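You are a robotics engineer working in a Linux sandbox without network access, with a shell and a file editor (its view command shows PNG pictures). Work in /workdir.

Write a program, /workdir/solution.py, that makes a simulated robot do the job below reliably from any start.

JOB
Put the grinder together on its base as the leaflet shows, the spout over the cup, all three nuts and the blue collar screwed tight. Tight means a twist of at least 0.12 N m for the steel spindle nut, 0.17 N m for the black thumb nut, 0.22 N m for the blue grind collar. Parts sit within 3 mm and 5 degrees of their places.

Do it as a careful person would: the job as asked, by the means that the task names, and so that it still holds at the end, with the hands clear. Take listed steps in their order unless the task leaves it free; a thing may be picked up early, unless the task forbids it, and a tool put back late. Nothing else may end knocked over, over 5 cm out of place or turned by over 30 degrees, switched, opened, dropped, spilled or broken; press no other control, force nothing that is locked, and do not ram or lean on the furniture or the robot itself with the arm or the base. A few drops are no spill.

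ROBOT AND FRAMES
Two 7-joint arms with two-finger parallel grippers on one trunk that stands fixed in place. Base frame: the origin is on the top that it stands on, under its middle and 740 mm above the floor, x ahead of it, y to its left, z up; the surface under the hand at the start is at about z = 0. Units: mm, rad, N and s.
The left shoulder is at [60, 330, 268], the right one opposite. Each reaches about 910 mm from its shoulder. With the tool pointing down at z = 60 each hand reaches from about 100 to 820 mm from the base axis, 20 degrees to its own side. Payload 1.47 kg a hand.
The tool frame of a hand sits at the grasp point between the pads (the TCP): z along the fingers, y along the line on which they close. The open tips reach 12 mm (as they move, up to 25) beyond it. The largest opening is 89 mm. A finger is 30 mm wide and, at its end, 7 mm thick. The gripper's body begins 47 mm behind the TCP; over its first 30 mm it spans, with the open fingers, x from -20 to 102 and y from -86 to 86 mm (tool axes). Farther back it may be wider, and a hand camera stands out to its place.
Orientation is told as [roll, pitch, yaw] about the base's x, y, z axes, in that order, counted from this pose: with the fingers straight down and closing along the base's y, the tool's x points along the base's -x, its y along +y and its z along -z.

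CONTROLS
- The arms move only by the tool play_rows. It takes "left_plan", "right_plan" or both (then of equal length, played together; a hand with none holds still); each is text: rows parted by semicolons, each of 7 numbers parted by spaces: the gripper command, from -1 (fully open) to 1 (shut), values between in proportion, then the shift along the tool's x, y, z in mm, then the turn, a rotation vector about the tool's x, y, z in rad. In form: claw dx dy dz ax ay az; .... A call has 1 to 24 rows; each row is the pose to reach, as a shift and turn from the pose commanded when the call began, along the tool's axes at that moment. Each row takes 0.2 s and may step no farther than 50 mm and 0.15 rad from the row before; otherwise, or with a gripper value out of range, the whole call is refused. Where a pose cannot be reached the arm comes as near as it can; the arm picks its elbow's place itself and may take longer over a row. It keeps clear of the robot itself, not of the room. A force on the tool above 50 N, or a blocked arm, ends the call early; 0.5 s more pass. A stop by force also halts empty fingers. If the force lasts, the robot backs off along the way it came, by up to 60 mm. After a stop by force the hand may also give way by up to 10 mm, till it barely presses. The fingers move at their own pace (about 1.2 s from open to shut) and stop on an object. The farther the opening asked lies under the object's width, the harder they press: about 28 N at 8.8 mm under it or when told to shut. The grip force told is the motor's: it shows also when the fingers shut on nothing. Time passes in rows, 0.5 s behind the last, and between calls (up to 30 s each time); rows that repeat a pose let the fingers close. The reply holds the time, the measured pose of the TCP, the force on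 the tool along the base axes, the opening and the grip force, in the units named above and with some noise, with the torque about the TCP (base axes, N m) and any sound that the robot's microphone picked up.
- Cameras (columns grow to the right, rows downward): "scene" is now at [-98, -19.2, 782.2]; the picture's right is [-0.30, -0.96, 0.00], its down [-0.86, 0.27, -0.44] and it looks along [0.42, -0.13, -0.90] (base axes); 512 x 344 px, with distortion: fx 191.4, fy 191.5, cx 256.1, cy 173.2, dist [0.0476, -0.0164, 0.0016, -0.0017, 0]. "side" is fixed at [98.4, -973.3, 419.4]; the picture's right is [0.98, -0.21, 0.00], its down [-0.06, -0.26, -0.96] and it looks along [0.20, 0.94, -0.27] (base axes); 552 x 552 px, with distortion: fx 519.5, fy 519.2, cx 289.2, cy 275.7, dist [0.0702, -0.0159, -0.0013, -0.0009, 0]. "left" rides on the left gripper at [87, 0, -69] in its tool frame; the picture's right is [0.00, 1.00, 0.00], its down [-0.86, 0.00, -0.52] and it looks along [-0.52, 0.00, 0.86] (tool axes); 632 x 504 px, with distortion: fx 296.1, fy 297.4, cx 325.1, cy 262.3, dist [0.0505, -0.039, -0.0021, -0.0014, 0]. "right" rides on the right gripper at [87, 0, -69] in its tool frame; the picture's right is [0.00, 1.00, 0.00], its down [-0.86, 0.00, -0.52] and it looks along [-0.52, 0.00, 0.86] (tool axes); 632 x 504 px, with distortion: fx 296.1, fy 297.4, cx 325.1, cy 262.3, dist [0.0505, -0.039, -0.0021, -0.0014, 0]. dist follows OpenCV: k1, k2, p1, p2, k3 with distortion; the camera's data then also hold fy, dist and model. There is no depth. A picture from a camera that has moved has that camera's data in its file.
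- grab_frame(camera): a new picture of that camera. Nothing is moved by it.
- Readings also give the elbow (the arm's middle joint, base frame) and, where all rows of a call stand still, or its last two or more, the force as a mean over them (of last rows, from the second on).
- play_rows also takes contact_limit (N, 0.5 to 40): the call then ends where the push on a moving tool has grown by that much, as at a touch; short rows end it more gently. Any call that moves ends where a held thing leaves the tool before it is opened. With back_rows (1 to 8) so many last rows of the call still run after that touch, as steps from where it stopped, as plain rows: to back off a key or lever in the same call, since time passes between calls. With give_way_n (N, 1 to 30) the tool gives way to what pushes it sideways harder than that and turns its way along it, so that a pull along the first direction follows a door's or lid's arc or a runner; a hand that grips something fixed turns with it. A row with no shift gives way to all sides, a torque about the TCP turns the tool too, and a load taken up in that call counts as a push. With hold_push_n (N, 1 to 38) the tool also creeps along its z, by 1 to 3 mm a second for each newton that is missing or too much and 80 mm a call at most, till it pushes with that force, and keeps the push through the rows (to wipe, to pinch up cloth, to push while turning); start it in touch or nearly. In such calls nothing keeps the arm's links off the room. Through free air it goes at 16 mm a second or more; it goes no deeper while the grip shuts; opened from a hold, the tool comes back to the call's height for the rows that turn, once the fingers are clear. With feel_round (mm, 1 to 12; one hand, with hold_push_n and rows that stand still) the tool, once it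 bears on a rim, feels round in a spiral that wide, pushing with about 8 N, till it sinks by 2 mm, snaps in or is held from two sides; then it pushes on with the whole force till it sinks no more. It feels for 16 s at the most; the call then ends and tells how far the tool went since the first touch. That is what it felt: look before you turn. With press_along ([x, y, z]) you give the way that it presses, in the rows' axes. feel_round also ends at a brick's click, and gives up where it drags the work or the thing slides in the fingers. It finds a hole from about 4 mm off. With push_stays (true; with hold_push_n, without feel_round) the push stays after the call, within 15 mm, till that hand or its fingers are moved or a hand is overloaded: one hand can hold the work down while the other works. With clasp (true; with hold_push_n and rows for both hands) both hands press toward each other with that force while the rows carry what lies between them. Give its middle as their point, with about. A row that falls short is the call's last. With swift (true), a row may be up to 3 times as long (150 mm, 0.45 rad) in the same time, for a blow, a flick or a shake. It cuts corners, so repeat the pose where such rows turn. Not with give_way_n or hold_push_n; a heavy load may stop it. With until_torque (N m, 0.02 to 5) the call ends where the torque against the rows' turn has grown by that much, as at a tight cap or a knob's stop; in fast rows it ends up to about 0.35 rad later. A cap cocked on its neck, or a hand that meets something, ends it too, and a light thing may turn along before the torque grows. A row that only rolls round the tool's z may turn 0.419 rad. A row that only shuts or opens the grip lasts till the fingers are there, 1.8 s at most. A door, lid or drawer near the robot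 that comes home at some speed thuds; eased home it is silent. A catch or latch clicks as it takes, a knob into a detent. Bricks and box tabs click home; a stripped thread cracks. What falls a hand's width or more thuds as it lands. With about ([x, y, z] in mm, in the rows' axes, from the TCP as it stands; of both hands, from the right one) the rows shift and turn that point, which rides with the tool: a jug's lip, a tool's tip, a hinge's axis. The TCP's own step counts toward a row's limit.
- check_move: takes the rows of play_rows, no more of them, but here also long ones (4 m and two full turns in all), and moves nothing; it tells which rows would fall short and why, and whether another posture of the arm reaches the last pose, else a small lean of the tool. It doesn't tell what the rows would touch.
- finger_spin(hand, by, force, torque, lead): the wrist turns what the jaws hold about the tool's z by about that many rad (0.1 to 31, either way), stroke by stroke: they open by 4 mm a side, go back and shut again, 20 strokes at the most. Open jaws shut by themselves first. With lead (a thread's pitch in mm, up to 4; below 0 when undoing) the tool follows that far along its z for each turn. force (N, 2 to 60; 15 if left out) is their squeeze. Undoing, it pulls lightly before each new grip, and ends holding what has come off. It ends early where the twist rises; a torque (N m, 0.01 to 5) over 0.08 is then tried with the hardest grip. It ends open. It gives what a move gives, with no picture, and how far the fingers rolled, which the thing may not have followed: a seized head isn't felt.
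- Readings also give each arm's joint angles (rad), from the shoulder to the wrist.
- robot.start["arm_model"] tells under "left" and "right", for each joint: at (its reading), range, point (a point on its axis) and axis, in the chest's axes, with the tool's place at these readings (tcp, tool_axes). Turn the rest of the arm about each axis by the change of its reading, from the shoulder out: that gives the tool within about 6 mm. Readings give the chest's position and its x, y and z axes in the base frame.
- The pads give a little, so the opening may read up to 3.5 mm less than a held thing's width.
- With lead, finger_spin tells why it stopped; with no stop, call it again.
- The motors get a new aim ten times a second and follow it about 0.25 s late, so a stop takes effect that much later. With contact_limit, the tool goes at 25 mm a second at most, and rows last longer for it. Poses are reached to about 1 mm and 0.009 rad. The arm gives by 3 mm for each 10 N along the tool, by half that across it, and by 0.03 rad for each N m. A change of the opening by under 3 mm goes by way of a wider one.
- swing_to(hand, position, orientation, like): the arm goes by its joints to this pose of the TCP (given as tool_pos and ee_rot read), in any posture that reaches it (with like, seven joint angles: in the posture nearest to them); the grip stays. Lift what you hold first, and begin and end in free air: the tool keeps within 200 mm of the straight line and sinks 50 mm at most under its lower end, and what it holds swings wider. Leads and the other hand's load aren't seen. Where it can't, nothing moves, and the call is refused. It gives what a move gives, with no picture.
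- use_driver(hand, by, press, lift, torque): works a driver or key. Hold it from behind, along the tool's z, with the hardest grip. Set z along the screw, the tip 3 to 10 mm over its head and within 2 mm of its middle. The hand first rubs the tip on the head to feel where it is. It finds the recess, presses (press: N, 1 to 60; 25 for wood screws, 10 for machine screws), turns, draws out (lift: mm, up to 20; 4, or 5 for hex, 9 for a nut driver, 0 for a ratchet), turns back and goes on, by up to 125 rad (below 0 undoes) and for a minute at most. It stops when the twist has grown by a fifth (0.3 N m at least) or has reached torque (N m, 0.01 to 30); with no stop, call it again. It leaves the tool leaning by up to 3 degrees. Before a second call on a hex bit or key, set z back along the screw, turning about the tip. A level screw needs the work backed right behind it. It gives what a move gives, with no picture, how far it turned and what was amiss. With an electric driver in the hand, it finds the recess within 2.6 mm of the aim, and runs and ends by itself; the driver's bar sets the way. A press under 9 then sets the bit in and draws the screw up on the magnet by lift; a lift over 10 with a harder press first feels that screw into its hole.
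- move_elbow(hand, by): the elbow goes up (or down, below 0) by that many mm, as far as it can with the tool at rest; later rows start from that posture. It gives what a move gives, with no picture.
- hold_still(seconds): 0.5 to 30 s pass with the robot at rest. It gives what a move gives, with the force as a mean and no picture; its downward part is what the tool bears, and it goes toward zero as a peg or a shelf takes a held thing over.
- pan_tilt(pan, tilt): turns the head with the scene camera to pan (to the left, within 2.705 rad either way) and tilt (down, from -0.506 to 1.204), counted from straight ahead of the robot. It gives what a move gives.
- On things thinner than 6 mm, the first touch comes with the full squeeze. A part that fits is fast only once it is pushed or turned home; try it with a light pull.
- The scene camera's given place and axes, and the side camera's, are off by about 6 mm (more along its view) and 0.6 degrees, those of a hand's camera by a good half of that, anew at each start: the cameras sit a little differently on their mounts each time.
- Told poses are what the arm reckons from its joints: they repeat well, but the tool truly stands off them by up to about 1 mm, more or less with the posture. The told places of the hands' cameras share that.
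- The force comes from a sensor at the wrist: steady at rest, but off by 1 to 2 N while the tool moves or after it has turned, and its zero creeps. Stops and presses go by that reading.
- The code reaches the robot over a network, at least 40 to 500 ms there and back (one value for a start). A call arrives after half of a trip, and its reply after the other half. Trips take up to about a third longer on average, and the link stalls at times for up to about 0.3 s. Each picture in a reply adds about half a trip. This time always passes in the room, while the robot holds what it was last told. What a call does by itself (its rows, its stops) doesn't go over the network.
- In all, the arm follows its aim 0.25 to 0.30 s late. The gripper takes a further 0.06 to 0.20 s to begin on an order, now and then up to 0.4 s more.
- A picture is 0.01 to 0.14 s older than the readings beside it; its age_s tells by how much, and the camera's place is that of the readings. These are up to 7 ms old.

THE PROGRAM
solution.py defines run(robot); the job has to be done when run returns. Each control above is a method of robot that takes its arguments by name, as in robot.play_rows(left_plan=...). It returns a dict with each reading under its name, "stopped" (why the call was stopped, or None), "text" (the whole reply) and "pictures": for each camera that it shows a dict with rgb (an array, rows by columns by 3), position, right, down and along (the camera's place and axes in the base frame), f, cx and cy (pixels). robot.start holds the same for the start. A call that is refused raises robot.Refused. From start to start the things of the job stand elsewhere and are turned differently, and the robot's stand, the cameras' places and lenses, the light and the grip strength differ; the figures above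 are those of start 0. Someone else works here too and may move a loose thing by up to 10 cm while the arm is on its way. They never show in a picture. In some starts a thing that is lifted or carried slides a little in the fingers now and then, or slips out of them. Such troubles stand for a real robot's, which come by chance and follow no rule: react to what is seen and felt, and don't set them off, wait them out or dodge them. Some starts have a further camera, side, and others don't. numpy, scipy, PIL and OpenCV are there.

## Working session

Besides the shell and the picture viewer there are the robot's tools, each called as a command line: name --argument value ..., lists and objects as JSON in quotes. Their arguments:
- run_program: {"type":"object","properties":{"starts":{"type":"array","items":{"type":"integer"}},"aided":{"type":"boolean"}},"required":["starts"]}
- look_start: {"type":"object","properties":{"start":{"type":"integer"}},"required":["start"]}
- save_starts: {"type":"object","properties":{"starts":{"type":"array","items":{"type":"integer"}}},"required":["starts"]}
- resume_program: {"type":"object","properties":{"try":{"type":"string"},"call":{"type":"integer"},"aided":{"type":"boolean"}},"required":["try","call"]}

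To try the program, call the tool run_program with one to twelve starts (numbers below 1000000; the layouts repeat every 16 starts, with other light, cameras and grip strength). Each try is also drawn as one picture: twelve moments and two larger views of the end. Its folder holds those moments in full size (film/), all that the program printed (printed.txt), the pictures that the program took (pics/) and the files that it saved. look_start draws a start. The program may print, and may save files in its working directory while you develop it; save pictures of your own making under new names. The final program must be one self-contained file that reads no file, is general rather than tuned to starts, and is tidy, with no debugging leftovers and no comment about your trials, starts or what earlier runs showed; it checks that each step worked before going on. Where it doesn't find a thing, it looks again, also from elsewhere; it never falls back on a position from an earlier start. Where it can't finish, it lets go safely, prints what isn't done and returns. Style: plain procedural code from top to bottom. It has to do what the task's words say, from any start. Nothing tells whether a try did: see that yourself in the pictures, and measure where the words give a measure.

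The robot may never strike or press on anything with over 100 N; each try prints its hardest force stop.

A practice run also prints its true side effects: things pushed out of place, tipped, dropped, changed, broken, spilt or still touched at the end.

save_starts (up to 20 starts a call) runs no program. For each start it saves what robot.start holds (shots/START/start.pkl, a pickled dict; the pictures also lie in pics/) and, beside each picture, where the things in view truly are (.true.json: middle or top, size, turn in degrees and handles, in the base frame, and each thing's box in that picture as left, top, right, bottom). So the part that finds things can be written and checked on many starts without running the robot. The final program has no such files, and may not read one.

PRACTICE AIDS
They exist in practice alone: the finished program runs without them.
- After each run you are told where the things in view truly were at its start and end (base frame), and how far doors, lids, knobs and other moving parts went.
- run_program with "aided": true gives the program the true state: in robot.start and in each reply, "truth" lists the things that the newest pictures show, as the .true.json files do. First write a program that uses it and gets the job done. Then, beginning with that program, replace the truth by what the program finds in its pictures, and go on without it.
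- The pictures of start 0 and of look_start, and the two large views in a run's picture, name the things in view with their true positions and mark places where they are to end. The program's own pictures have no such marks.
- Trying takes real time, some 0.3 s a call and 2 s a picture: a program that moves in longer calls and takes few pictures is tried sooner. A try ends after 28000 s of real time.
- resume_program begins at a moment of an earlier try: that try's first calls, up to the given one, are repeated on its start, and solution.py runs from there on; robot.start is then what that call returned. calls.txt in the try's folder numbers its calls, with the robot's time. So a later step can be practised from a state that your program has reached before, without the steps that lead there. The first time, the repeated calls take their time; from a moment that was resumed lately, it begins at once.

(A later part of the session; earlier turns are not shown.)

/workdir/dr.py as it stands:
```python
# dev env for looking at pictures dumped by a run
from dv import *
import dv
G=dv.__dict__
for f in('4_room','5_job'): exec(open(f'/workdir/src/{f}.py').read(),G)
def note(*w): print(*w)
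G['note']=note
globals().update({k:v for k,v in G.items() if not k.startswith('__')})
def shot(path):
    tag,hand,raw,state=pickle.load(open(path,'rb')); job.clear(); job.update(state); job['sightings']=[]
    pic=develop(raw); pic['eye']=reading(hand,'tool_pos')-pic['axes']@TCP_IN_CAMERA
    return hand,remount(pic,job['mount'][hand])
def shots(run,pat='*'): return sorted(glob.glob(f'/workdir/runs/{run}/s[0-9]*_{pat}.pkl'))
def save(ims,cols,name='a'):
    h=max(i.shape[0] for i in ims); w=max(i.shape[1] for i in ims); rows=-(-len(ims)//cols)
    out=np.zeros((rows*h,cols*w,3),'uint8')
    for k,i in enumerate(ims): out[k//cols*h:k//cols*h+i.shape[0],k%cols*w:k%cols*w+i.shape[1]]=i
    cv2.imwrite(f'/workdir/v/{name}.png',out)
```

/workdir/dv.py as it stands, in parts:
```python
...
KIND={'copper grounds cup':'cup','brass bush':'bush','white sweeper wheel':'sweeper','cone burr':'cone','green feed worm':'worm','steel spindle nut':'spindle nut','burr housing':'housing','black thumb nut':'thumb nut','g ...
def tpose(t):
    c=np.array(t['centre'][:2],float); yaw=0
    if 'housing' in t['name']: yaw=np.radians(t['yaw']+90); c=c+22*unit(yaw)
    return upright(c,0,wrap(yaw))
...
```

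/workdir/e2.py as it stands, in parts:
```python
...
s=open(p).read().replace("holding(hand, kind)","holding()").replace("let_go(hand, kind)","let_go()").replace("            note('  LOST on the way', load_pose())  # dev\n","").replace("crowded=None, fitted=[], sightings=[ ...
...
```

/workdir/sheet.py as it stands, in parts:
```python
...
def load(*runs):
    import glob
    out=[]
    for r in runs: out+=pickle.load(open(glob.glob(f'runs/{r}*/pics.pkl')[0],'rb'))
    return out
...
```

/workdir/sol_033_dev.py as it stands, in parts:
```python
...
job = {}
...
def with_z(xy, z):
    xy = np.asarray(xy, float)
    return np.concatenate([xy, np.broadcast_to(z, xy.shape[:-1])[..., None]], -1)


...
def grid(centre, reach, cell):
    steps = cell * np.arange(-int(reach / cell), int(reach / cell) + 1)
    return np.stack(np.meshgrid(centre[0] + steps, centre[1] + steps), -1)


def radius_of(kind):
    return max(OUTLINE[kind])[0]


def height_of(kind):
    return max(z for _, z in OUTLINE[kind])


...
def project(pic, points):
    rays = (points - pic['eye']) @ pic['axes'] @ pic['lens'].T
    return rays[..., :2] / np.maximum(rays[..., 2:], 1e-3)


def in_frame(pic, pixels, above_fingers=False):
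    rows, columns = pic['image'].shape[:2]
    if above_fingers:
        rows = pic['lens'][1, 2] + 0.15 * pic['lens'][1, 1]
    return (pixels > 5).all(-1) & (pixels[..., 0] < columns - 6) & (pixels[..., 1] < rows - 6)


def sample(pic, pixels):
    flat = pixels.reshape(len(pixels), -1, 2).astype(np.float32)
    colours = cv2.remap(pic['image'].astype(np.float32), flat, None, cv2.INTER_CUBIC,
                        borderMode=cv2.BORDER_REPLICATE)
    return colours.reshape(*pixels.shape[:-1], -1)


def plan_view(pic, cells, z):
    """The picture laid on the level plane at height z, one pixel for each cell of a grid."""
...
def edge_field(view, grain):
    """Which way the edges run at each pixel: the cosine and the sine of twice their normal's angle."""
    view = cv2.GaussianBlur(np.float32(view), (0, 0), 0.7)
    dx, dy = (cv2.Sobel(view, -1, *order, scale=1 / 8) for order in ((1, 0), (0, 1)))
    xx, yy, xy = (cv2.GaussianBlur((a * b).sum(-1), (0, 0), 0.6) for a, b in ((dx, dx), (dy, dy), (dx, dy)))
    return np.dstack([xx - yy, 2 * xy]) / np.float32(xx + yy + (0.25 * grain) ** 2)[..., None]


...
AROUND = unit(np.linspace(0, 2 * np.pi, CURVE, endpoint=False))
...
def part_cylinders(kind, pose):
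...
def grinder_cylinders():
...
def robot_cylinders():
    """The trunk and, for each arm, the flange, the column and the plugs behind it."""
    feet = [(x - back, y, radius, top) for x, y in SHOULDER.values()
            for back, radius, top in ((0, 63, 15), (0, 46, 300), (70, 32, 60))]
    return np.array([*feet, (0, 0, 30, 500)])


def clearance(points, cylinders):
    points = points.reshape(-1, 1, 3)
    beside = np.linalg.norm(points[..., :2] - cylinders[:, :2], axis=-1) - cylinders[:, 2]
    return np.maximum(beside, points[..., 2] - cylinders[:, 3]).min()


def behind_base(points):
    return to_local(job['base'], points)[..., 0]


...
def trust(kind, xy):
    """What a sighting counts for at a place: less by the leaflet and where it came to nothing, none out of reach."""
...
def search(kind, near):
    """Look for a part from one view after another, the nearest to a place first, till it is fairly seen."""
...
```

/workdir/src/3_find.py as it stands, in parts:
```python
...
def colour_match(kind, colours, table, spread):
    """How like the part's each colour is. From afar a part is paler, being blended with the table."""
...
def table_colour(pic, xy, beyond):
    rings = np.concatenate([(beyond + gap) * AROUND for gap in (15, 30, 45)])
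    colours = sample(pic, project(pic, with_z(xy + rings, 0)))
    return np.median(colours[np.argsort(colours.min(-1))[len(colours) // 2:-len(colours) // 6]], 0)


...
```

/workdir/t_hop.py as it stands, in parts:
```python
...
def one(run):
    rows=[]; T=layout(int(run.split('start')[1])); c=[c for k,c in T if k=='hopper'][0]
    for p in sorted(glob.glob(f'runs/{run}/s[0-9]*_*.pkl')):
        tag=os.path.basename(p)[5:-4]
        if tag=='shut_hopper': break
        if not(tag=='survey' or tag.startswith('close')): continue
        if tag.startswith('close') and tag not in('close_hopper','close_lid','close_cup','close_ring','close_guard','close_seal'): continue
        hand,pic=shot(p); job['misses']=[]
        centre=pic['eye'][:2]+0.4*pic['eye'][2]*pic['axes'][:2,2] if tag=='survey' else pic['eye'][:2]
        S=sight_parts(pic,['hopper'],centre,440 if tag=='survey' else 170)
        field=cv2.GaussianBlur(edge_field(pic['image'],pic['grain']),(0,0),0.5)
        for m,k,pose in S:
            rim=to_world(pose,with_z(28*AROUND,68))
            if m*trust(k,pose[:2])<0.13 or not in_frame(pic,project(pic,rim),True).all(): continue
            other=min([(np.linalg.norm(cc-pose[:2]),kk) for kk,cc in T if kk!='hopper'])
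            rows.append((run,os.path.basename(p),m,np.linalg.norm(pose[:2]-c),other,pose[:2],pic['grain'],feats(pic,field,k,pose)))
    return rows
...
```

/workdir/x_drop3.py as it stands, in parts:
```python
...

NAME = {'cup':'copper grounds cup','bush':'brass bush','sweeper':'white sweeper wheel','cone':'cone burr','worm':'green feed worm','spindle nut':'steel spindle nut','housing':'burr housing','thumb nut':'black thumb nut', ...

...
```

```bash
cd /workdir && cat > seg33.sh <<'EOF'
#!/bin/bash
# run start kind nth
awk -v k="DROP $3" -v n=${4:-1} 'index($0,k){c++; if(c==n)f=1} f{print} f&&/RECOVERED|FAILED/{exit}' runs/$1_start$2/notes.txt | grep -v 'straighten\|view\|  stop play' | cut -c1-${5:-190}
EOF
chmod +x seg33.sh; ./seg33.sh 033 70 housing; echo; ./seg33.sh 033 68 housing | head -40
```

```text
[587] DROP housing row 4 of 26 at [422.97 127.33 107.06] [ 72.29 227.08] 
[589]   LOST housing between [419.81 158.42] [418.4   81.58]
[616]   close [419.11 128.99] [(0.74, 'housing', [0.5, -0.3], 0, 0), (0.36, 'ring', [3.9, 1.4], 0, 0), (0.23, 'housing', [33.6, 55.5], 29, 96), (0.23, 'housing', [13.7, -13.5], 21, 45)]
[635]   examined 0.73 [419.76 128.57  29.53] lean 0 lowest 1.5
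[635]     truth [([436.0, 143.0, 28.0], 0)]
[635]   grip housing left r 412 roll 1.2 tilt 0.0 room 56
[660]   low [-0.63 -0.64 55.2 ] dz 0.2 shift [-0.99  0.43  0.  ] 0.48
[662]   shut 58.9 [-0.67 -0.   55.4 ] shift [-0.95  0.27 -0.  ] 0.3 0.51
[662] RECOVERED housing [(array([436., 143.,  28.]), 0, array([ 85., 243.]))] 75

[649] DROP housing row 7 of 12 at [373.25 -98.54 174.89] [44.41 66.15] 
[650]   LOST housing between [317.47  68.44] [ 385.83 -179.29]
[678]   close [ 245.57 -107.72] [(0.28, 'housing', [-124.6, -157.0], 0, 0), (0.27, 'housing', [135.3, 51.3], 29, 90), (0.26, 'housing', [-60.5, -96.9], 0, 0), (0.24, 'housing', [-26.2, -2.8]
[696]   examined 0.2 [ 208.12 -116.52   26.92] lean 180 lowest -1.1
[696]     truth [([389.0, 106.0, 29.0], 141)]
[722]   close [ 226.15 -101.23] [(0.81, 'guard', [-17.5, -13.9], 0, 0), (0.23, 'housing', [-12.4, -19.9], 0, 0), (0.23, 'housing', [-15.3, -10.6], 0, 0)]
[749]   examined 0.21 [ 208.98 -115.84   29.02] lean 180 lowest 1.0
[749]     truth [([389.0, 106.0, 29.0], 141)]
[780]   close [ 279.2  -290.77] []
[798]   examined 0.22 [ 271.32 -282.67   30.9 ] lean 71 lowest -5.6
[798]     truth [([389.0, 106.0, 29.0], 141)]
[828]   close [396.3   88.45] [(0.3, 'housing', [-13.5, 7.0], 0, 0), (0.26, 'thumb nut', [4.6, -4.3], 0, 0), (0.23, 'housing', [-47.0, -169.1], 29, 90)]
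[848]   examined 0.31 [396.1   89.15  39.53] lean 142 lowest -0.4
[871]   examined 0.31 [398.06  88.39  40.52] lean 42 lowest 0.3
[871]     truth [([389.0, 106.0, 29.0], 141)]
[902]   close [372.98  94.  ] [(0.37, 'housing', [10.5, 3.5], 0, 0), (0.29, 'thumb nut', [27.4, -8.3], 0, 0), (0.23, 'ring', [3.1, 8.5], 0, 0), (0.22, 'housing', [21.8, 1.8], 29, 93)]
[919]   examined 0.26 [386.3   99.69  25.73] lean 180 lowest -2.3
[919]     truth [([389.0, 106.0, 29.0], 141)]
[1017]   close [205.9  -94.71] [(0.83, 'guard', [2.7, -20.3], 0, 0), (0.25, 'housing', [2.5, -16.1], 0, 0), (0.23, 'housing', [-105.1, -171.3], 0, 0), (0.23, 'housing', [6.0, -25.1], 0, 0)]
[1042]   examined 0.22 [ 208.42 -115.3    30.31] lean 0 lowest 2.3
[1042]     truth [([389.0, 106.0, 29.0], 141)]
[1109]   close [ 239.98 -135.85] [(0.26, 'housing', [40.8, -99.9], 60, 133), (0.24, 'housing', [-26.5, 21.2], 0, 0)]
[1126]   examined 0.19 [ 207.4  -113.86   27.39] lean 180 lowest -0.6
[1126]     truth [([389.0, 106.0, 29.0], 141)]
[1157]   travel miss left [-66.84 118.58 141.    -0.48   0.  ] [ 87.34 -34.48  36.7    0.07   0.  ] [ 1.08 -0.92  0.6   2.8   0.49  1.21  0.88]
[1162]   travel miss left [-66.84 118.58 141.    -0.48   0.  ] [ 95.14 -34.28  18.2    0.04   0.01] [ 1.44 -0.77  0.27  2.86  0.21  1.04  1.08]
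[1162]   close [-16.32  92.19] [(0.3, 'housing', [99.3, 6.8], 0, 0)]
[1164]   travel miss left [-16.32  92.19 170.    -0.48   0.  ] [ 42.92  -7.39 -11.1    0.04   0.  ] [ 1.44 -0.77  0.28  2.86  0.21  1.04  1.09]
[1168]   travel miss left [-16.32  92.19 170.    -0.48   0.  ] [42.12 -8.79 -3.7   0.01 -0.  ] [ 1.45 -0.78  0.25  2.85  0.2   1.06  1.06]
[1170]   travel miss left [-16.32  92.19 170.    -0.48   0.  ] [42.32 -8.79 -3.7   0.01  0.  ] [ 1.45 -0.78  0.26  2.85  0.2   1.06  1.06]
[1174]   travel miss left [-16.32  92.19 170.    -0.48   0.  ] [43.82 -9.59 -1.4   0.01  0.  ] [ 1.44 -0.78  0.26  2.84  0.2   1.07  1.05]
[1174]   examined 0.24 [ 4.62 97.78 37.77] lean 69 lowest 0.6
[1174]     truth [([389.0, 106.0, 29.0], 141)]
[1232] FAILED housing over budget
```

```bash
cd /workdir && ./seg33.sh 033 69 "spindle nut" 1 170 | grep -v 'travel miss' | head -24; echo; ./seg33.sh 033 71 "thumb nut" 2 170 | grep -v 'travel miss' | head -24; echo;  ./seg33.sh 033 71 hopper 1 170 | grep -v 'travel miss' | head -40; echo; ./seg33.sh 033 73 hopper 1 170 | grep -v 'travel miss' | head -40
```

```text
[499] DROP spindle nut row 5 of 10 at [ 407.24 -160.54  128.14] [ 57.67 -60.28] 
[500]   LOST spindle nut between [ 465.05 -267.81] [ 349.89 -101.42]
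[516]   close [ 410.28 -160.65] [(0.72, 'spindle nut', [0.4, -0.6], 0, 0), (0.63, 'spindle nut', [0.4, -0.6], 0, 0), (0.38, 'spindle nut', [-48.4, -108.2], 10, 89), (0.32
[530]   examined 0.51 [ 410.55 -161.04    6.14] lean 0 lowest -0.4
[530]     truth [([411.0, -161.0, 7.0], 0)]
[530]   grip spindle nut right r 389 roll -1.2 tilt 0.0 room -5
[536]   low [ -0.23   0.12 102.4 ] dz 73.4 shift [ 0.79 -0.09  0.  ] 0.55
[544]   close [ 410.55 -161.04] [(0.45, 'spindle nut', [9.2, -0.0], 10, 102), (0.37, 'spindle nut', [22.6, -119.2], 10, 92), (0.24, 'spindle nut', [22.1, -91.2], 10, 86)]
[554]   examined 0.27 [ 411.65 -161.25    7.24] lean 14 lowest -0.8
[554]     truth [([411.0, -161.0, 7.0], 0)]
[568]   close [ 86.24 -16.36] [(0.42, 'spindle nut', [-50.0, -8.9], 10, 99), (0.3, 'spindle nut', [152.1, -50.6], 10, 91), (0.27, 'spindle nut', [116.8, -32.7], 0, 0), (0
[590]   examined 0.34 [ 40.43 -21.08   9.02] lean 70 lowest -1.8
[590]     truth [([411.0, -161.0, 7.0], 0)]
[600]   close [351.41 -27.53] [(0.55, 'spindle nut', [-78.3, -20.5], 10, 69), (0.34, 'spindle nut', [-50.5, -2.0], 89, 79), (0.29, 'spindle nut', [64.2, -137.7], 10, 99),
[616]   examined 0.3 [301.28 -29.74  90.04] lean 64 lowest 79.3
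[616]     truth [([411.0, -161.0, 7.0], 0)]
[628]   close [299.26 -26.58] [(0.4, 'spindle nut', [76.6, -158.4], 89, 92), (0.22, 'spindle nut', [-7.1, -133.3], 10, 94)]
[638]   examined 0.28 [310.49 -13.87  90.53] lean 87 lowest 80.2
[651]   examined 0.27 [289.43 -22.46  88.63] lean 61 lowest 78.0
[651]     truth [([411.0, -161.0, 7.0], 0)]
[668]   close [ 395.31 -241.96] [(0.43, 'spindle nut', [149.2, -30.0], 5, 46), (0.42, 'spindle nut', [-107.9, 55.6], 10, 90)]
[686]   examined 0.29 [ 401.51 -253.44   12.31] lean 67 lowest 1.6
[686]     truth [([411.0, -161.0, 7.0], 0)]
[696]   close [323.36  -4.67] [(0.43, 'spindle nut', [-48.7, -48.4], 10, 106), (0.41, 'spindle nut', [-140.3, -35.2], 5, 52), (0.28, 'spindle nut', [-50.6, -44.7], 0, 0)]

[1058] DROP thumb nut row 15 of 17 at [361.42 -68.31 170.9 ] [12.17 31.36] 
[1060]   LOST thumb nut between [330.51 259.62] [ 348.71 -100.53]
[1093]   close [ 13.68 -41.88] [(0.47, 'thumb nut', [14.1, 10.4], 6, 62), (0.44, 'thumb nut', [15.1, 67.8], 6, 57)]
[1106]   examined 0.32 [ 39.53 -24.    13.74] lean 110 lowest 0.1
[1106]     truth [([371.0, -61.0, 90.0], 55), ([350.0, -34.0, 99.0], 0)]
[1136]   close [45.43  6.21] []
[1147]   examined 0.05 [33.94 16.93 13.24] lean 113 lowest -0.5
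[1147]     truth [([371.0, -61.0, 90.0], 55), ([350.0, -34.0, 99.0], 0)]
[1167]   close [240.8  169.87] [(0.62, 'ring', [-5.9, -23.9], 0, 0), (0.3, 'thumb nut', [10.0, -45.4], 0, 0), (0.28, 'thumb nut', [-23.3, -37.7], 0, 0)]
[1183]   examined 0.29 [258.86 135.81  11.86] lean 89 lowest -0.0
[1209]   examined 0.33 [252.65 126.55  14.23] lean 70 lowest 1.6
[1209]     truth [([371.0, -61.0, 90.0], 55), ([350.0, -34.0, 99.0], 0)]
[1227]   close [484.2 546.8] [(0.41, 'thumb nut', [42.9, 9.2], 12, 100), (0.34, 'thumb nut', [2.6, 8.6], 12, 100)]
[1238]   examined 0.21 [516.8  556.05   9.82] lean 100 lowest -3.1
[1238]     truth [([371.0, -61.0, 90.0], 55), ([350.0, -34.0, 99.0], 0)]
[1257]   close [368.42 -55.61] [(0.51, 'thumb nut', [-71.8, -5.6], 90, 97), (0.22, 'thumb nut', [40.3, 18.3], 12, 92)]
[1272]   examined 0.15 [410.27 -37.64  16.25] lean 115 lowest 2.4
[1272]     truth [([371.0, -61.0, 90.0], 55), ([350.0, -34.0, 99.0], 0)]
[1283]   close [296.67 -61.22] [(0.33, 'thumb nut', [150.6, -44.3], 12, 92), (0.24, 'thumb nut', [72.9, 0.6], 85, 48), (0.24, 'thumb nut', [148.9, 3.0], 12, 92)]
[1294]   examined 0.25 [287.83 -56.95  91.41] lean 83 lowest 79.2
[1294]     truth [([371.0, -61.0, 90.0], 55), ([350.0, -34.0, 99.0], 0)]
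[1322]   close [499.21 557.56] [(0.42, 'thumb nut', [40.2, -1.0], 12, 97), (0.28, 'thumb nut', [-75.0, -2.3], 12, 97)]
[1338]   examined 0.26 [548.77 556.62  10.91] lean 97 lowest -1.7
[1338]     truth [([371.0, -61.0, 90.0], 55), ([350.0, -34.0, 99.0], 0)]

[1965] DROP hopper row 9 of 15 at [ 378.11 -197.7   163.01] [ 28.9  -98.03] 
[1967]   LOST hopper between [ 336.55 -400.33] [ 348.29 -100.54]
[1992]   close [66.5  -4.54] [(0.36, 'ring', [-6.7, 6.7], 24, 86), (0.25, 'hopper', [155.0, -18.3], 69, 135), (0.18, 'hopper', [40.9, 4.4], 0, 0), (0.18, 'hopper', [36.4,
[2010]   examined 0.16 [99.68 -5.65 41.21] lean 113 lowest 1.2
[2010]     truth [([279.0, -205.0, 28.0], 69)]
[2032]   close [282.65 -38.91] [(0.32, 'ring', [-12.1, -9.0], 24, 77), (0.14, 'hopper', [-129.5, 5.6], 69, 134)]
[2054]   examined 0.23 [261.47 -54.16  36.64] lean 111 lowest -2.6
[2079]   examined 0.21 [291.26 -37.58  25.71] lean 92 lowest -4.3
[2079]     truth [([279.0, -205.0, 28.0], 69)]
[2118]   close [13.45 45.36] [(0.51, 'ring', [-14.1, 5.1], 24, 86), (0.26, 'hopper', [-15.9, 5.3], 16, 70)]
[2133]   examined 0.3 [-6.31 54.39 27.78] lean 89 lowest -1.3
[2133]     truth [([279.0, -205.0, 28.0], 69)]
[2165]   close [-6.31 54.39] [(0.26, 'hopper', [34.2, -21.0], 16, 69)]
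[2170]   examined 0.3 [ 7.44 45.1  26.68] lean 91 lowest -2.8
[2170]     truth [([279.0, -205.0, 28.0], 69)]
[2181]   swing refused left [139.24  44.57 178.1    3.19   0.  ]
[2191]   close [ 37.36 265.17] []
[2218]   examined 0.28 [ 52.17 268.65  34.82] lean 45 lowest -1.2
[2250]   examined 0.3 [ 18.38 280.54  21.49] lean 69 lowest -7.1
[2250]     truth [([279.0, -205.0, 28.0], 69)]
[2273]   close [135.18  48.49] [(0.19, 'hopper', [5.4, -1.0], 0, 0), (0.16, 'hopper', [-70.8, -46.6], 16, 68), (0.13, 'hopper', [31.5, 4.5], 16, 67)]
[2298]   examined 0.17 [151.08  56.24  39.65] lean 112 lowest 0.0
[2298]     truth [([279.0, -205.0, 28.0], 69)]
[2323]   close [54.47  7.7 ] []
[2335]   examined 0.14 [48.19 29.41 27.41] lean 72 lowest -1.4
[2335]     truth [([279.0, -205.0, 28.0], 69)]
[2360]   close [319.35 148.86] [(0.85, 'guard', [17.9, 23.7], 0, 0), (0.33, 'hopper', [-41.1, -41.8], 68, 180), (0.25, 'hopper', [44.0, -161.0], 16, 69), (0.18, 'hopper',
[2374]   examined 0.27 [261.34  92.13  39.93] lean 110 lowest 1.0
[2374]     truth [([279.0, -205.0, 28.0], 69)]
[2374]   grip hopper left r 320 roll -1.9 tilt -0.45 room 8
[2392]   low [-40.57   0.29  19.36] dz 1.0 shift [ 0.14  0.42 -0.06] 0.24
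[2394]   shut 55.6 [-41.12   0.04  18.41] shift [ 0.13  0.54 -0.06] 0.3 0.26
[2404]   set down [305.69  82.53  47.46  -2.81   1.3 ] [ 0.61 -0.03 -0.36  6.28 -0.  ] 55.6
[2417]   close [295.56  78.77] [(0.34, 'thumb nut', [-1.0, 10.8], 0, 0), (0.29, 'hopper', [-1.5, 17.0], 0, 0), (0.28, 'hopper', [-165.2, -84.4], 69, 136), (0.18, 'hopper'
[2440]   examined 0.27 [286.67  94.48  23.24] lean 90 lowest -6.0
[2477]   examined 0.27 [289.43  93.    33.89] lean 0 lowest -0.1
[2477]     truth [([279.0, -205.0, 28.0], 69)]
[2515]   close [ 48.92 -29.81] [(0.25, 'hopper', [29.8, 38.7], 16, 69), (0.22, 'hopper', [-42.6, 107.5], 16, 72), (0.15, 'hopper', [4.1, 43.1], 16, 72)]
[2525]   examined 0.27 [61.06  0.03 29.79] lean 0 lowest -4.2
[2525]     truth [([279.0, -205.0, 28.0], 69)]

[1778] DROP hopper row 7 of 14 at [328.45  25.63 139.27] [ -21.96 -123.81] 
[1780]   LOST hopper between [ 274.52 -113.66] [344.44 117.34]
[1809]   close [213.82  51.99] [(0.24, 'hopper', [-126.7, -43.6], 12, 44), (0.23, 'hopper', [25.5, 37.6], 16, 69), (0.2, 'hopper', [-25.4, 4.3], 0, 0)]
[1826]   examined 0.21 [223.47  74.5   29.6 ] lean 71 lowest 0.9
[1826]     truth [([212.0, 53.0, 29.0], 90)]
[1852]   close [488.41 288.57] [(0.18, 'hopper', [-56.2, -19.9], 16, 67)]
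[1870]   examined 0.17 [420.32 273.11  28.21] lean 68 lowest -0.4
[1870]     truth [([212.0, 53.0, 29.0], 90)]
[1900]   close [69.58 -3.11] [(0.21, 'hopper', [-74.7, -82.7], 16, 65), (0.19, 'hopper', [33.1, -11.7], 0, 0), (0.16, 'hopper', [126.0, 29.4], 16, 69), (0.15, 'hopper', [
[1916]   examined 0.16 [80.82 -3.32 27.8 ] lean 91 lowest -1.6
[1916]     truth [([212.0, 53.0, 29.0], 90)]
[1943]   close [ 422.2  -182.27] [(0.3, 'hopper', [111.7, 103.8], 16, 68), (0.25, 'thumb nut', [7.8, -27.5], 0, 0), (0.25, 'thumb nut', [18.7, -9.0], 0, 0), (0.19, 'hoppe
[1958]   examined 0.23 [ 443.12 -202.49   35.49] lean 0 lowest 1.5
[1958]     truth [([212.0, 53.0, 29.0], 90)]
[1958]   grip hopper right r 404 roll -0.2 tilt 0.0 room 140
[1976]   low [ 0.22  0.02 68.5 ] dz -0.7 shift [0.31 0.64 0.  ] 0.17
[1979]   gap 0.0
[1996]   close [ 8.31 44.63] [(0.45, 'ring', [-12.3, 6.6], 24, 86), (0.23, 'hopper', [1.6, 8.1], 16, 68)]
[2009]   examined 0.27 [ 2.21 44.09 27.29] lean 91 lowest -2.2
[2009]     truth [([212.0, 53.0, 29.0], 90)]
[2044]   close [533.91 -78.44] []
[2056]   examined 0.24 [550.64 -65.37  28.67] lean 71 lowest -0.0
[2056]     truth [([212.0, 53.0, 29.0], 90)]
[2056]   grip hopper right r 586 roll 2.7 tilt 0.0 room 34
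[2070]   low [-55.56  -0.6   27.02] dz -0.3 shift [ 0.89 -0.42  0.  ] 0.23
[2073]   gap 0.0
[2077]   close [550.64 -65.37] [(0.22, 'hopper', [-25.5, 146.3], 69, 136), (0.15, 'hopper', [-42.4, -168.5], 16, 68)]
[2090]   examined 0.25 [569.47 -58.35  26.34] lean 71 lowest -2.3
[2090]     truth [([212.0, 53.0, 29.0], 90)]
[2090]   grip hopper right r 550 roll -0.5 tilt 0.0 room 64
[2107]   low [-55.85  -0.88  91.69] dz 64.5 shift [-0.03 -0.53 -0.  ] 0.13
[2110]   close [569.47 -58.35] [(0.28, 'hopper', [-87.6, -123.2], 69, 136)]
[2121]   examined 0.23 [591.32 -44.82  28.89] lean 89 lowest -0.1
[2121]     truth [([212.0, 53.0, 29.0], 90)]
[2121]   grip hopper right r 635 roll 2.8 tilt 0.0 room 37
[2138]   low [-58.2    0.13  11.64] dz -0.2 shift [-1.    0.01  0.  ] 0.26
[2140]   gap 0.0
[2145]   close [591.32 -44.82] []
[2159]   examined 0.23 [597.28 -43.66  25.26] lean 72 lowest -3.5
[2159]     truth [([212.0, 53.0, 29.0], 90)]
```

```bash
cd /workdir && for d in runs/02[25]_* runs/03[12]_*; do awk -v d=${d#runs/} '/  shut /{t=$1} /left the tool/{s=$1" "$7} /LOST/{print d, t, s, $0}' $d/notes.txt 2>/dev/null; done | cut -c1-130
```

```text
022_start33 [179] [182] 3 [184]   LOST sweeper between [ 194.02 -247.11] [ 200.17 -248.69]
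022_start41 [119] [125] 8 [127]   LOST cup between [299.86 447.51] [408.93 254.65]
022_start44 [897] [899] 8 [901]   LOST ring between [ 402.49 -190.72] [343.27 -93.63]
022_start62 [487] [490] 8 [491]   LOST spindle nut between [148.91 -52.01] [ 269.27 -107.68]
022_start62 [535] [539] 11 [541]   LOST spindle nut between [167.43 -44.31] [ 323.44 -149.96]
022_start62 [1384] [1388] 14 [1390]   LOST hopper between [ 227.84 -588.25] [ 378.68 -333.25]
022_start62 [1473] [1477] 11 [1478]   LOST guard between [452.32 148.94] [421.86 -70.99]
025_start49 [198] [200] 3 [203]   LOST sweeper between [ 193.55 -244.21] [ 198.78 -245.82]
025_start52 [242]  [245]   LOST cone between [ 120.42 -302.12] [ 127.94 -296.9 ]
025_start55 [104] [108] 10 [110]   LOST cup between [ 240.83 -304.22] [ 269.55 -491.28]
025_start55 [198] [204] 18 [206]   LOST cup between [ 429.43 -454.24] [ 448.61 -500.17]
031_start66 [941] [943] 8 [945]   LOST collar between [499.49  92.62] [450.33 131.55]
031_start66 [1128] [1131] 11 [1133]   LOST hopper between [175.5  -94.42] [296.62  74.62]
031_start67 [327] [329] 7 [331]   LOST spindle nut between [332.77  63.05] [347.1  111.21]
031_start71 [114]  [122]   LOST cup between [ 240.31 -303.27] [ 268.35 -490.15]
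031_start71 [1292] [1294] 7 [1297]   LOST collar between [ 435.54 -261.87] [ 405.88 -180.47]
031_start73 [946] [949] 8 [960]   LOST ring between [481.42 173.83] [348.58 149.71]
032_start54 [948] [952] 8 [954]   LOST ring between [182.39 283.47] [330.11 290.12]
032_start77 [242] [245] 10 [247]   LOST worm between [ 464.61 -292.58] [ 385.83 -138.43]
032_start77 [989] [991] 8 [993]   LOST ring between [150.19  80.71] [232.5  -12.92]
032_start79 [284] [289] 3 [291]   LOST worm between [ 232.61 -281.49] [ 329.21 -370.95]
032_start81 [1293] [1296] 13 [1298]   LOST guard between [321.57 185.54] [360.87  -4.91]
```

```bash
cd /workdir && cat > t_land.py <<'EOF'
import glob,re,numpy as np,collections
D=collections.defaultdict(list)
for f in sorted(glob.glob('runs/0[23]3_*/notes.txt')):
    txt=open(f).read()
    for seg in txt.split('DROP ')[1:]:
        m=re.match(r'(.*) row .* at \[\s*(\S+)\s+(\S+)\s+(\S+)\s*\]',seg); kind=m[1]; at=np.array([float(m[2]),float(m[3])])
        seg=re.split('RECOVERED|FAILED',seg)[0]
        v=[l for l in seg.split('\n') if 'view' in l and 'array' in l]
        if not v or kind=='thumb nut': continue
        t=re.search(r'array\(\[\s*(\S+),\s+(\S+),\s+(\S+)\]\), (\d+)',v[0])
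        if t: D[kind].append((round(np.linalg.norm(np.array([float(t[1]),float(t[2])])-at)),int(t[4])))
for k,v in D.items(): print(k.ljust(12),' '.join(f'{d}{"*" if 20<t<170 else ""}' for d,t in sorted(v)))
EOF
python3 t_land.py; cat t_lost.py | head -30
```

```text
cup          3 12 21 22 29 34 35 36 37 61* 67* 82* 103*
bush         1 1 5 5 6 7* 9 13 19* 19 23 24 60 97
sweeper      2 2 5 9* 10 10* 12 15 16 17 24 106
cone         0 1 5 6* 9 13 13 14 16 21 52 82 92 153* 159 193*
worm         2 2 4 7 11 18 20 20* 20 27 45 82 114 297*
spindle nut  1 2 2 4 6 9 10 21 35 47 169 199 265 785*
housing      14 14 18 20 20 28 34 38 49* 161 205*
ring         10 12 12 17 18 25 29 50* 73 106* 124* 183* 375* 384*
collar       3 13 20 24 26 76 105 110 112 141 220
seal         1 3 3 3* 7* 19 35 40 59 705*
hopper       14 22 42* 56* 70* 86* 91* 99* 114* 120* 275*
guard        2 4 7 8 8 10 13 18* 21 112* 862*
lid          1 1 4 9 10 13 14* 92 107 228
from dr import *
import sys
def cases():
  for path in sorted(glob.glob('runs/019_*/s*_survey.pkl')):
    hand,pic=shot(path)
    if 'dropped' not in job or len(job['dropped'])!=4: continue
    kind=job['dropped'][0]
    nxt=[p for p in sorted(glob.glob(os.path.dirname(path)+'/s*_*.pkl')) if p>path and 'survey' not in p]
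    if not nxt or 'fallen' not in nxt[0]: continue
    t=pickle.load(open(nxt[0],'rb'))[3]['dropped'][4]; c=np.array(t['centre'])
    if not in_frame(pic,project(pic,c),True): continue
    others=[np.r_[o['centre'][:2],max(o['size'][:2])/2 if 'housing' not in o['name'] else 45,100] for o in job['truth'] if o['name'] in KIND and np.linalg.norm(np.array(o['centre'])-c)>3]
    yield path,pic,kind,t,c,np.array(others)
def spots(pic,kind,centre,reach,floor,mode):
    cells, z = grid(centre, reach, 1.5), floor+height_of(kind) / 2
    framed = in_frame(pic, project(pic, with_z(cells, z)), True)
    view=plan_view(pic, cells, z)
    edges = np.linalg.norm(edge_field(view, 3 * pic['grain']), axis=-1) * framed
    busy = cv2.GaussianBlur(edges, (0, 0), 0.5 * radius_of(kind))
    if mode:
        table=np.percentile(view[framed],65,axis=0)
        r,g,b=np.moveaxis(np.log((cv2.GaussianBlur(view,(0,0),1).clip(0)+8)/(table+8)),-1,0)
        br,*hue,spread=TINT[kind]; hue=np.array(hue); seen=np.stack([r-g,b-g],-1)
        h=hue*np.clip(seen@hue/np.dot(hue,hue),.65,1.2)[...,None]
        like=np.exp(-.25*(((g-br)/(spread+.2))**2+(((seen-h)/(.06+.18*np.linalg.norm(hue)))**2).sum(-1)))
        like=cv2.GaussianBlur(np.float32(like*framed),(0,0),.5*radius_of(kind))
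        busy=busy*like if mode==1 else np.sqrt(busy)*like
    peaks = (busy == maximum_filter(busy, 9)) & (busy > 1.5 * np.median(busy[framed]))
    return cells[peaks][np.argsort(-busy[peaks])]
if __name__=='__main__':
```

```bash
cd /workdir && cat > mk_hl.py <<'EOF'
from dr import *
out=[]
for d in sorted(glob.glob('runs/0[23]3_*')):
    P=sorted(glob.glob(d+'/s[0-9]*_*.pkl')); n=0
    for p in P:
        if not('survey' in p or 'close_hopper' in p): continue
        tag,hand,raw,state=pickle.load(open(p,'rb'))
        if state.get('dropped')!='hopper': continue
        T=[t for t in state['truth'] if t['name']=='clear bean hopper']
        if not T or not 20<T[0]['tilt']<160: continue
        hand,pic=shot(p); c=np.array(T[0]['centre'])
        if not in_frame(pic,project(pic,c+30*with_z(AROUND,0)),True).all(): continue
        if clearance(np.linspace(c,pic['eye'],60),np.r_[grinder_cylinders(),robot_cylinders()])<10: continue
        n+=1
        if n<=7: out.append((p,c,T[0]['tilt']))
pickle.dump(out,open('hl.pkl','wb')); print(len(out))
ims=[]
for p,c,t in [o for o in out if 'survey' in o[0]][:32]:
    hand,pic=shot(p); im=plan_view(pic,grid(c,112,1.5),29)[...,::-1].clip(0,255).astype('uint8').copy()
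    cv2.putText(im,p[5:8]+p[14:21],(2,11),0,.4,(0,255,255)); ims.append(im)
save(ims,8)
EOF
python3 mk_hl.py
```

```text
51
```

View /workdir/v/a.png

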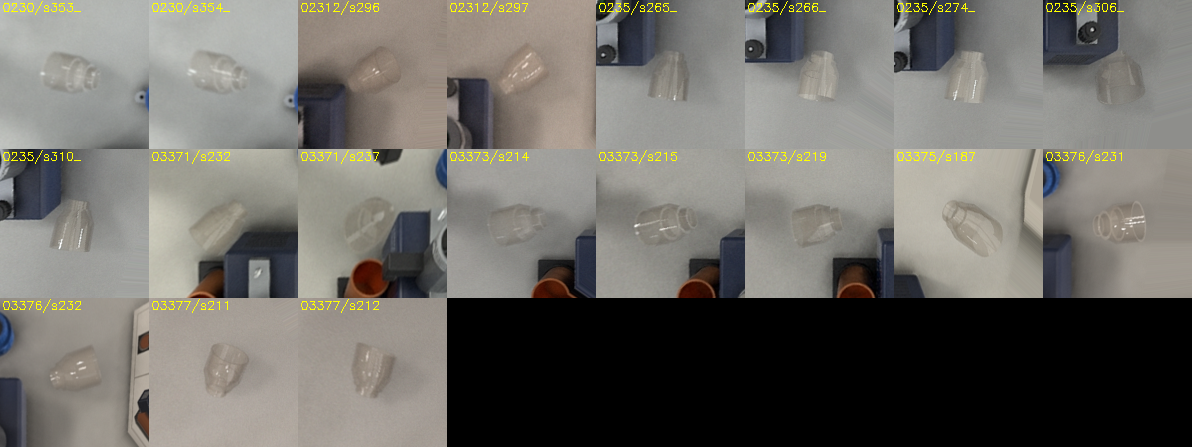

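```bash
cd /workdir && cat > t_hs.py <<'EOF'
from dr import *
from scipy.ndimage import minimum_filter
from multiprocessing import Pool
kind='hopper'
def spots(pic,centre,reach,mode,k=2,er=7):
    def blurred(cue,s=0.6): return cv2.GaussianBlur(np.float32(cue), (0, 0), s * radius_of(kind)/1.5*1.5)
    cells, z = grid(centre, reach, 1.5), height_of(kind) / 2
    framed = in_frame(pic, project(pic, with_z(cells, z)), True)
    view, table = plan_view(pic, cells, z), np.percentile(pic['image'], 65, axis=(0, 1))
    match=colour_match(kind, cv2.GaussianBlur(view, (0, 0), 1), table, 0.2) * framed
    if mode=='old':
        field = edge_field(view, 0.1 * table.mean()) * framed[..., None]
        score = (blurred(np.linalg.norm(field, axis=-1)) - 0.7 * np.linalg.norm(blurred(field), axis=-1))*blurred(match)
    else:
        clear=minimum_filter(match,er)>0.6
        if mode=='edge':
            field = edge_field(view, k*pic['grain']) * clear[..., None]
            score = (blurred(np.linalg.norm(field, axis=-1),.4) - 0.7 * np.linalg.norm(blurred(field,.4), axis=-1))*blurred(match,.4)
        else:
            warm=np.log((view[...,0].clip(0)+8)/(view[...,2].clip(0)+8))
            warm=warm-blurred(warm*clear,1.2)/(blurred(clear,1.2)+1e-3)
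            score=blurred(np.clip(warm,-.08,.08)*clear,.4)*10
            if mode=='both':
                field = edge_field(view, k*pic['grain']) * clear[..., None]
                score=score.clip(0)*(blurred(np.linalg.norm(field, axis=-1),.4) - 0.7 * np.linalg.norm(blurred(field,.4), axis=-1))*blurred(match,.4)*10
    peaks = (score == maximum_filter(score, 9)) & (score > 0.01)
    return with_z(cells[peaks][np.argsort(-score[peaks])], 0)
MODES=[('old',),('edge',2),('edge',4),('warm',),('both',2),('both',4)]
def one(a):
    p,c,t=a; hand,pic=shot(p)
    centre,reach=(pic['eye'][:2]+0.4*pic['eye'][2]*pic['axes'][:2,2],440) if 'survey' in p else (pic['eye'][:2],180)
    K=[part_cylinders(KIND[o['name']],tpose(o)) for o in job['truth'] if o['name'] in KIND and KIND[o['name']]!='hopper' and o['centre'][2]<45]
    known=np.concatenate([*K,grinder_cylinders()-(0,0,3,3),robot_cylinders()]); job['misses']=[]; out=[]
    for m in MODES:
        S=[s for s in spots(pic,centre,reach,*m)[:60] if behind_base(s)<203 and trust(kind,s[:2])>.3 and clearance(np.linspace(s+(0,0,4),pic['eye'],80),known)>3]
        d=np.array([np.linalg.norm(s[:2]-c[:2]) for s in S]); i=np.flatnonzero(d<30)
        out.append((int(i[0]),int(d[i[0]])) if len(i) else (99,99))
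    return p,out,clearance(np.linspace(c*(1,1,0)+(0,0,4),pic['eye'],80),known)
if __name__=='__main__':
    with Pool(2) as P: R=P.map(one,pickle.load(open('hl.pkl','rb')))
    for p,o,cl in R:
        if max(x[0] for x in o[1:])>0 or 'survey' in p: print(p[5:-4].replace('start',''),round(cl),*['%d/%d'%x for x in o])
    A=np.array([o for _,o,_ in R]); print((A[...,0]<1).sum(0),(A[...,0]<3).sum(0),np.median(A[...,1],0))
EOF
timeout 500 python3 t_hs.py
```

```text
023_0/s353_survey 66 0/4 0/4 0/6 0/9 0/3 0/2
023_0/s354_survey 61 1/3 0/14 0/12 0/6 0/0 0/1
023_0/s356_close_hopper 94 99/99 3/29 0/21 0/9 0/11 0/9
023_0/s357_close_hopper 82 1/11 1/24 2/18 0/11 0/11 0/5
023_0/s359_close_hopper 95 99/99 99/99 0/15 0/3 0/3 0/3
023_12/s296_survey 53 0/21 1/2 0/2 0/3 0/4 0/3
023_12/s297_survey 44 0/23 0/27 0/20 0/4 0/3 0/2
023_2/s470_close_hopper 30 99/99 99/99 99/99 0/12 0/19 0/20
023_2/s471_close_hopper 10 99/99 2/15 99/99 0/22 0/23 0/26
023_2/s501_close_hopper 24 0/20 99/99 99/99 0/20 0/22 0/23
023_2/s506_close_hopper 30 0/24 0/26 99/99 0/10 0/14 0/15
023_2/s507_close_hopper 19 99/99 99/99 2/16 0/22 0/27 0/26
023_5/s265_survey 40 99/99 99/99 99/99 0/6 0/9 0/9
023_5/s266_survey 42 1/28 1/29 99/99 0/6 0/12 0/11
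023_5/s274_survey 42 3/23 2/22 0/23 0/5 0/7 0/6
023_5/s306_survey 35 1/26 99/99 99/99 0/5 0/6 0/5
023_5/s310_survey 42 2/29 4/10 0/29 0/3 0/3 0/3
033_71/s232_survey 35 99/99 99/99 1/28 0/4 0/14 0/11
033_71/s237_survey 22 99/99 99/99 99/99 0/6 0/9 0/7
033_73/s214_survey 55 1/10 0/15 0/15 0/9 0/4 0/4
033_73/s215_survey 48 0/9 0/14 0/14 0/7 0/5 0/5
033_73/s216_close_hopper 70 99/99 1/20 0/19 0/8 0/8 0/4
033_73/s218_close_hopper 72 99/99 1/25 1/21 0/9 0/16 0/5
033_73/s219_survey 72 3/13 1/16 0/15 0/10 0/9 0/3
033_73/s225_close_hopper 49 99/99 99/99 1/27 0/12 0/16 0/14
033_75/s187_survey 113 0/20 0/28 0/26 0/7 0/15 0/15
033_75/s207_close_hopper 91 0/7 99/99 1/4 0/5 0/7 0/4
033_75/s209_close_hopper 122 0/4 1/21 0/28 0/4 0/2 0/2
033_76/s231_survey 81 0/4 0/2 0/1 0/2 0/2 0/1
033_76/s232_survey 63 99/99 99/99 99/99 0/1 0/0 0/0
033_76/s235_close_hopper 42 99/99 99/99 1/27 0/6 0/5 0/5
033_77/s211_survey 159 0/2 0/16 0/11 0/3 0/1 0/1
033_77/s212_survey 118 1/9 0/29 0/21 0/3 0/1 0/3
033_77/s215_close_hopper 118 0/6 99/99 0/23 0/8 0/4 0/4
[22 27 35 51 51 51] [33 36 42 51 51 51] [20. 24. 19.  5.  5.  4.]
```

```bash
cd /workdir && cat > t_hw.py <<'EOF'
from dr import *
import collections
from multiprocessing import Pool
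def warmth(pic,centre):
    """centre: middle of the hopper"""
    w=lambda c:np.log((c[...,0].clip(0)+8)/(c[...,2].clip(0)+8))
    body=sample(pic,project(pic,np.array([centre+with_z(r*AROUND,0) for r in (6,12,18,23)])))
    ring=sample(pic,project(pic,np.array([centre+with_z(r*AROUND,0) for r in (50,58,66)])))
    table=table_colour(pic,centre[:2],29)
    ok=colour_match('hopper',ring,table,0.2)>0.6
    return np.median(w(body))-(np.median(w(ring)[ok]) if ok.any() else 0), np.median(w(body))-w(table), colour_match('hopper',body,table,.1).mean()
def one(a):
    path,items=a; pic=shot(path)[1]
    return [(lab,m,*warmth(pic,c),path) for lab,m,c in items]
if __name__=='__main__':
    J=collections.defaultdict(list)
    for r in pickle.load(open('hop.pkl','rb')):
        sc=r[2]*min(r[7][7]/0.93,1)**2
        if sc>0.17 and (r[3]<=12 or r[3]>90): J[f'runs/{r[0]}/{r[1]}'].append(('stand' if r[3]<=12 else 'false' if r[4][0]>30 else 'part',sc,with_z(r[5],40)))
    for p,c,t in pickle.load(open('hl.pkl','rb')): J[p].append(('lying',0,c))
    for c in pickle.load(open('exam.pkl','rb')):
        if c['kind']=='hopper' and isinstance(c['truth'],str): J[c['paths'][0]].append(('exneg',c['merit'],c['got']))
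    with Pool(2) as P: R=sum(P.map(one,J.items()),[])
    for lab in('stand','lying','false','part','exneg'):
        Q=np.array([r[2:5] for r in R if r[0]==lab]); print(lab,len(Q))
        for j in range(2): print('   ',(np.percentile(Q[:,j],[0,2,10,25,50,75,90,98,100])*1000).round())
    print([(r[5][5:],round(r[2]*1000)) for r in sorted([r for r in R if r[0] in('stand','lying')],key=lambda r:r[2])[:8]])
EOF
timeout 500 python3 t_hw.py
```

```text
stand 115
    [-5.  3. 18. 26. 34. 46. 60. 67. 72.]
    [-7.  2. 14. 23. 31. 45. 58. 69. 73.]
lying 51
    [17. 19. 43. 48. 58. 63. 67. 69. 70.]
    [16. 16. 38. 45. 55. 59. 64. 67. 70.]
false 284
    [-95. -86. -52.  -3.   0.   6.  17.  25.  51.]
    [-90. -85. -52.  -3.   2.   8.  25.  45.  57.]
part 270
    [-22. -13.  -9.  -6.  -3.   4.  13.  16.  21.]
    [-27. -16. -10.  -6.  -3.   5.  13.  17.  24.]
exneg 73
    [-257. -234. -200.  -74.  -12.    0.    3.  275.  431.]
    [-266. -225. -202.  -74.  -10.    0.    7.  277.  430.]
[('031_start69/s111_close_hopper.pkl', -5), ('031_start69/s007_survey.pkl', -1), ('031_start78/s030_survey.pkl', 0), ('031_start65/s105_close_hopper.pkl', 11), ('025_start55/s008_survey.pkl', 12), ('025_start63/s104_close_hopper.pkl', 12), ('025_start55/s120_close_hopper.pkl', 14), ('031_start74/s008_survey.pkl', 14)]
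```

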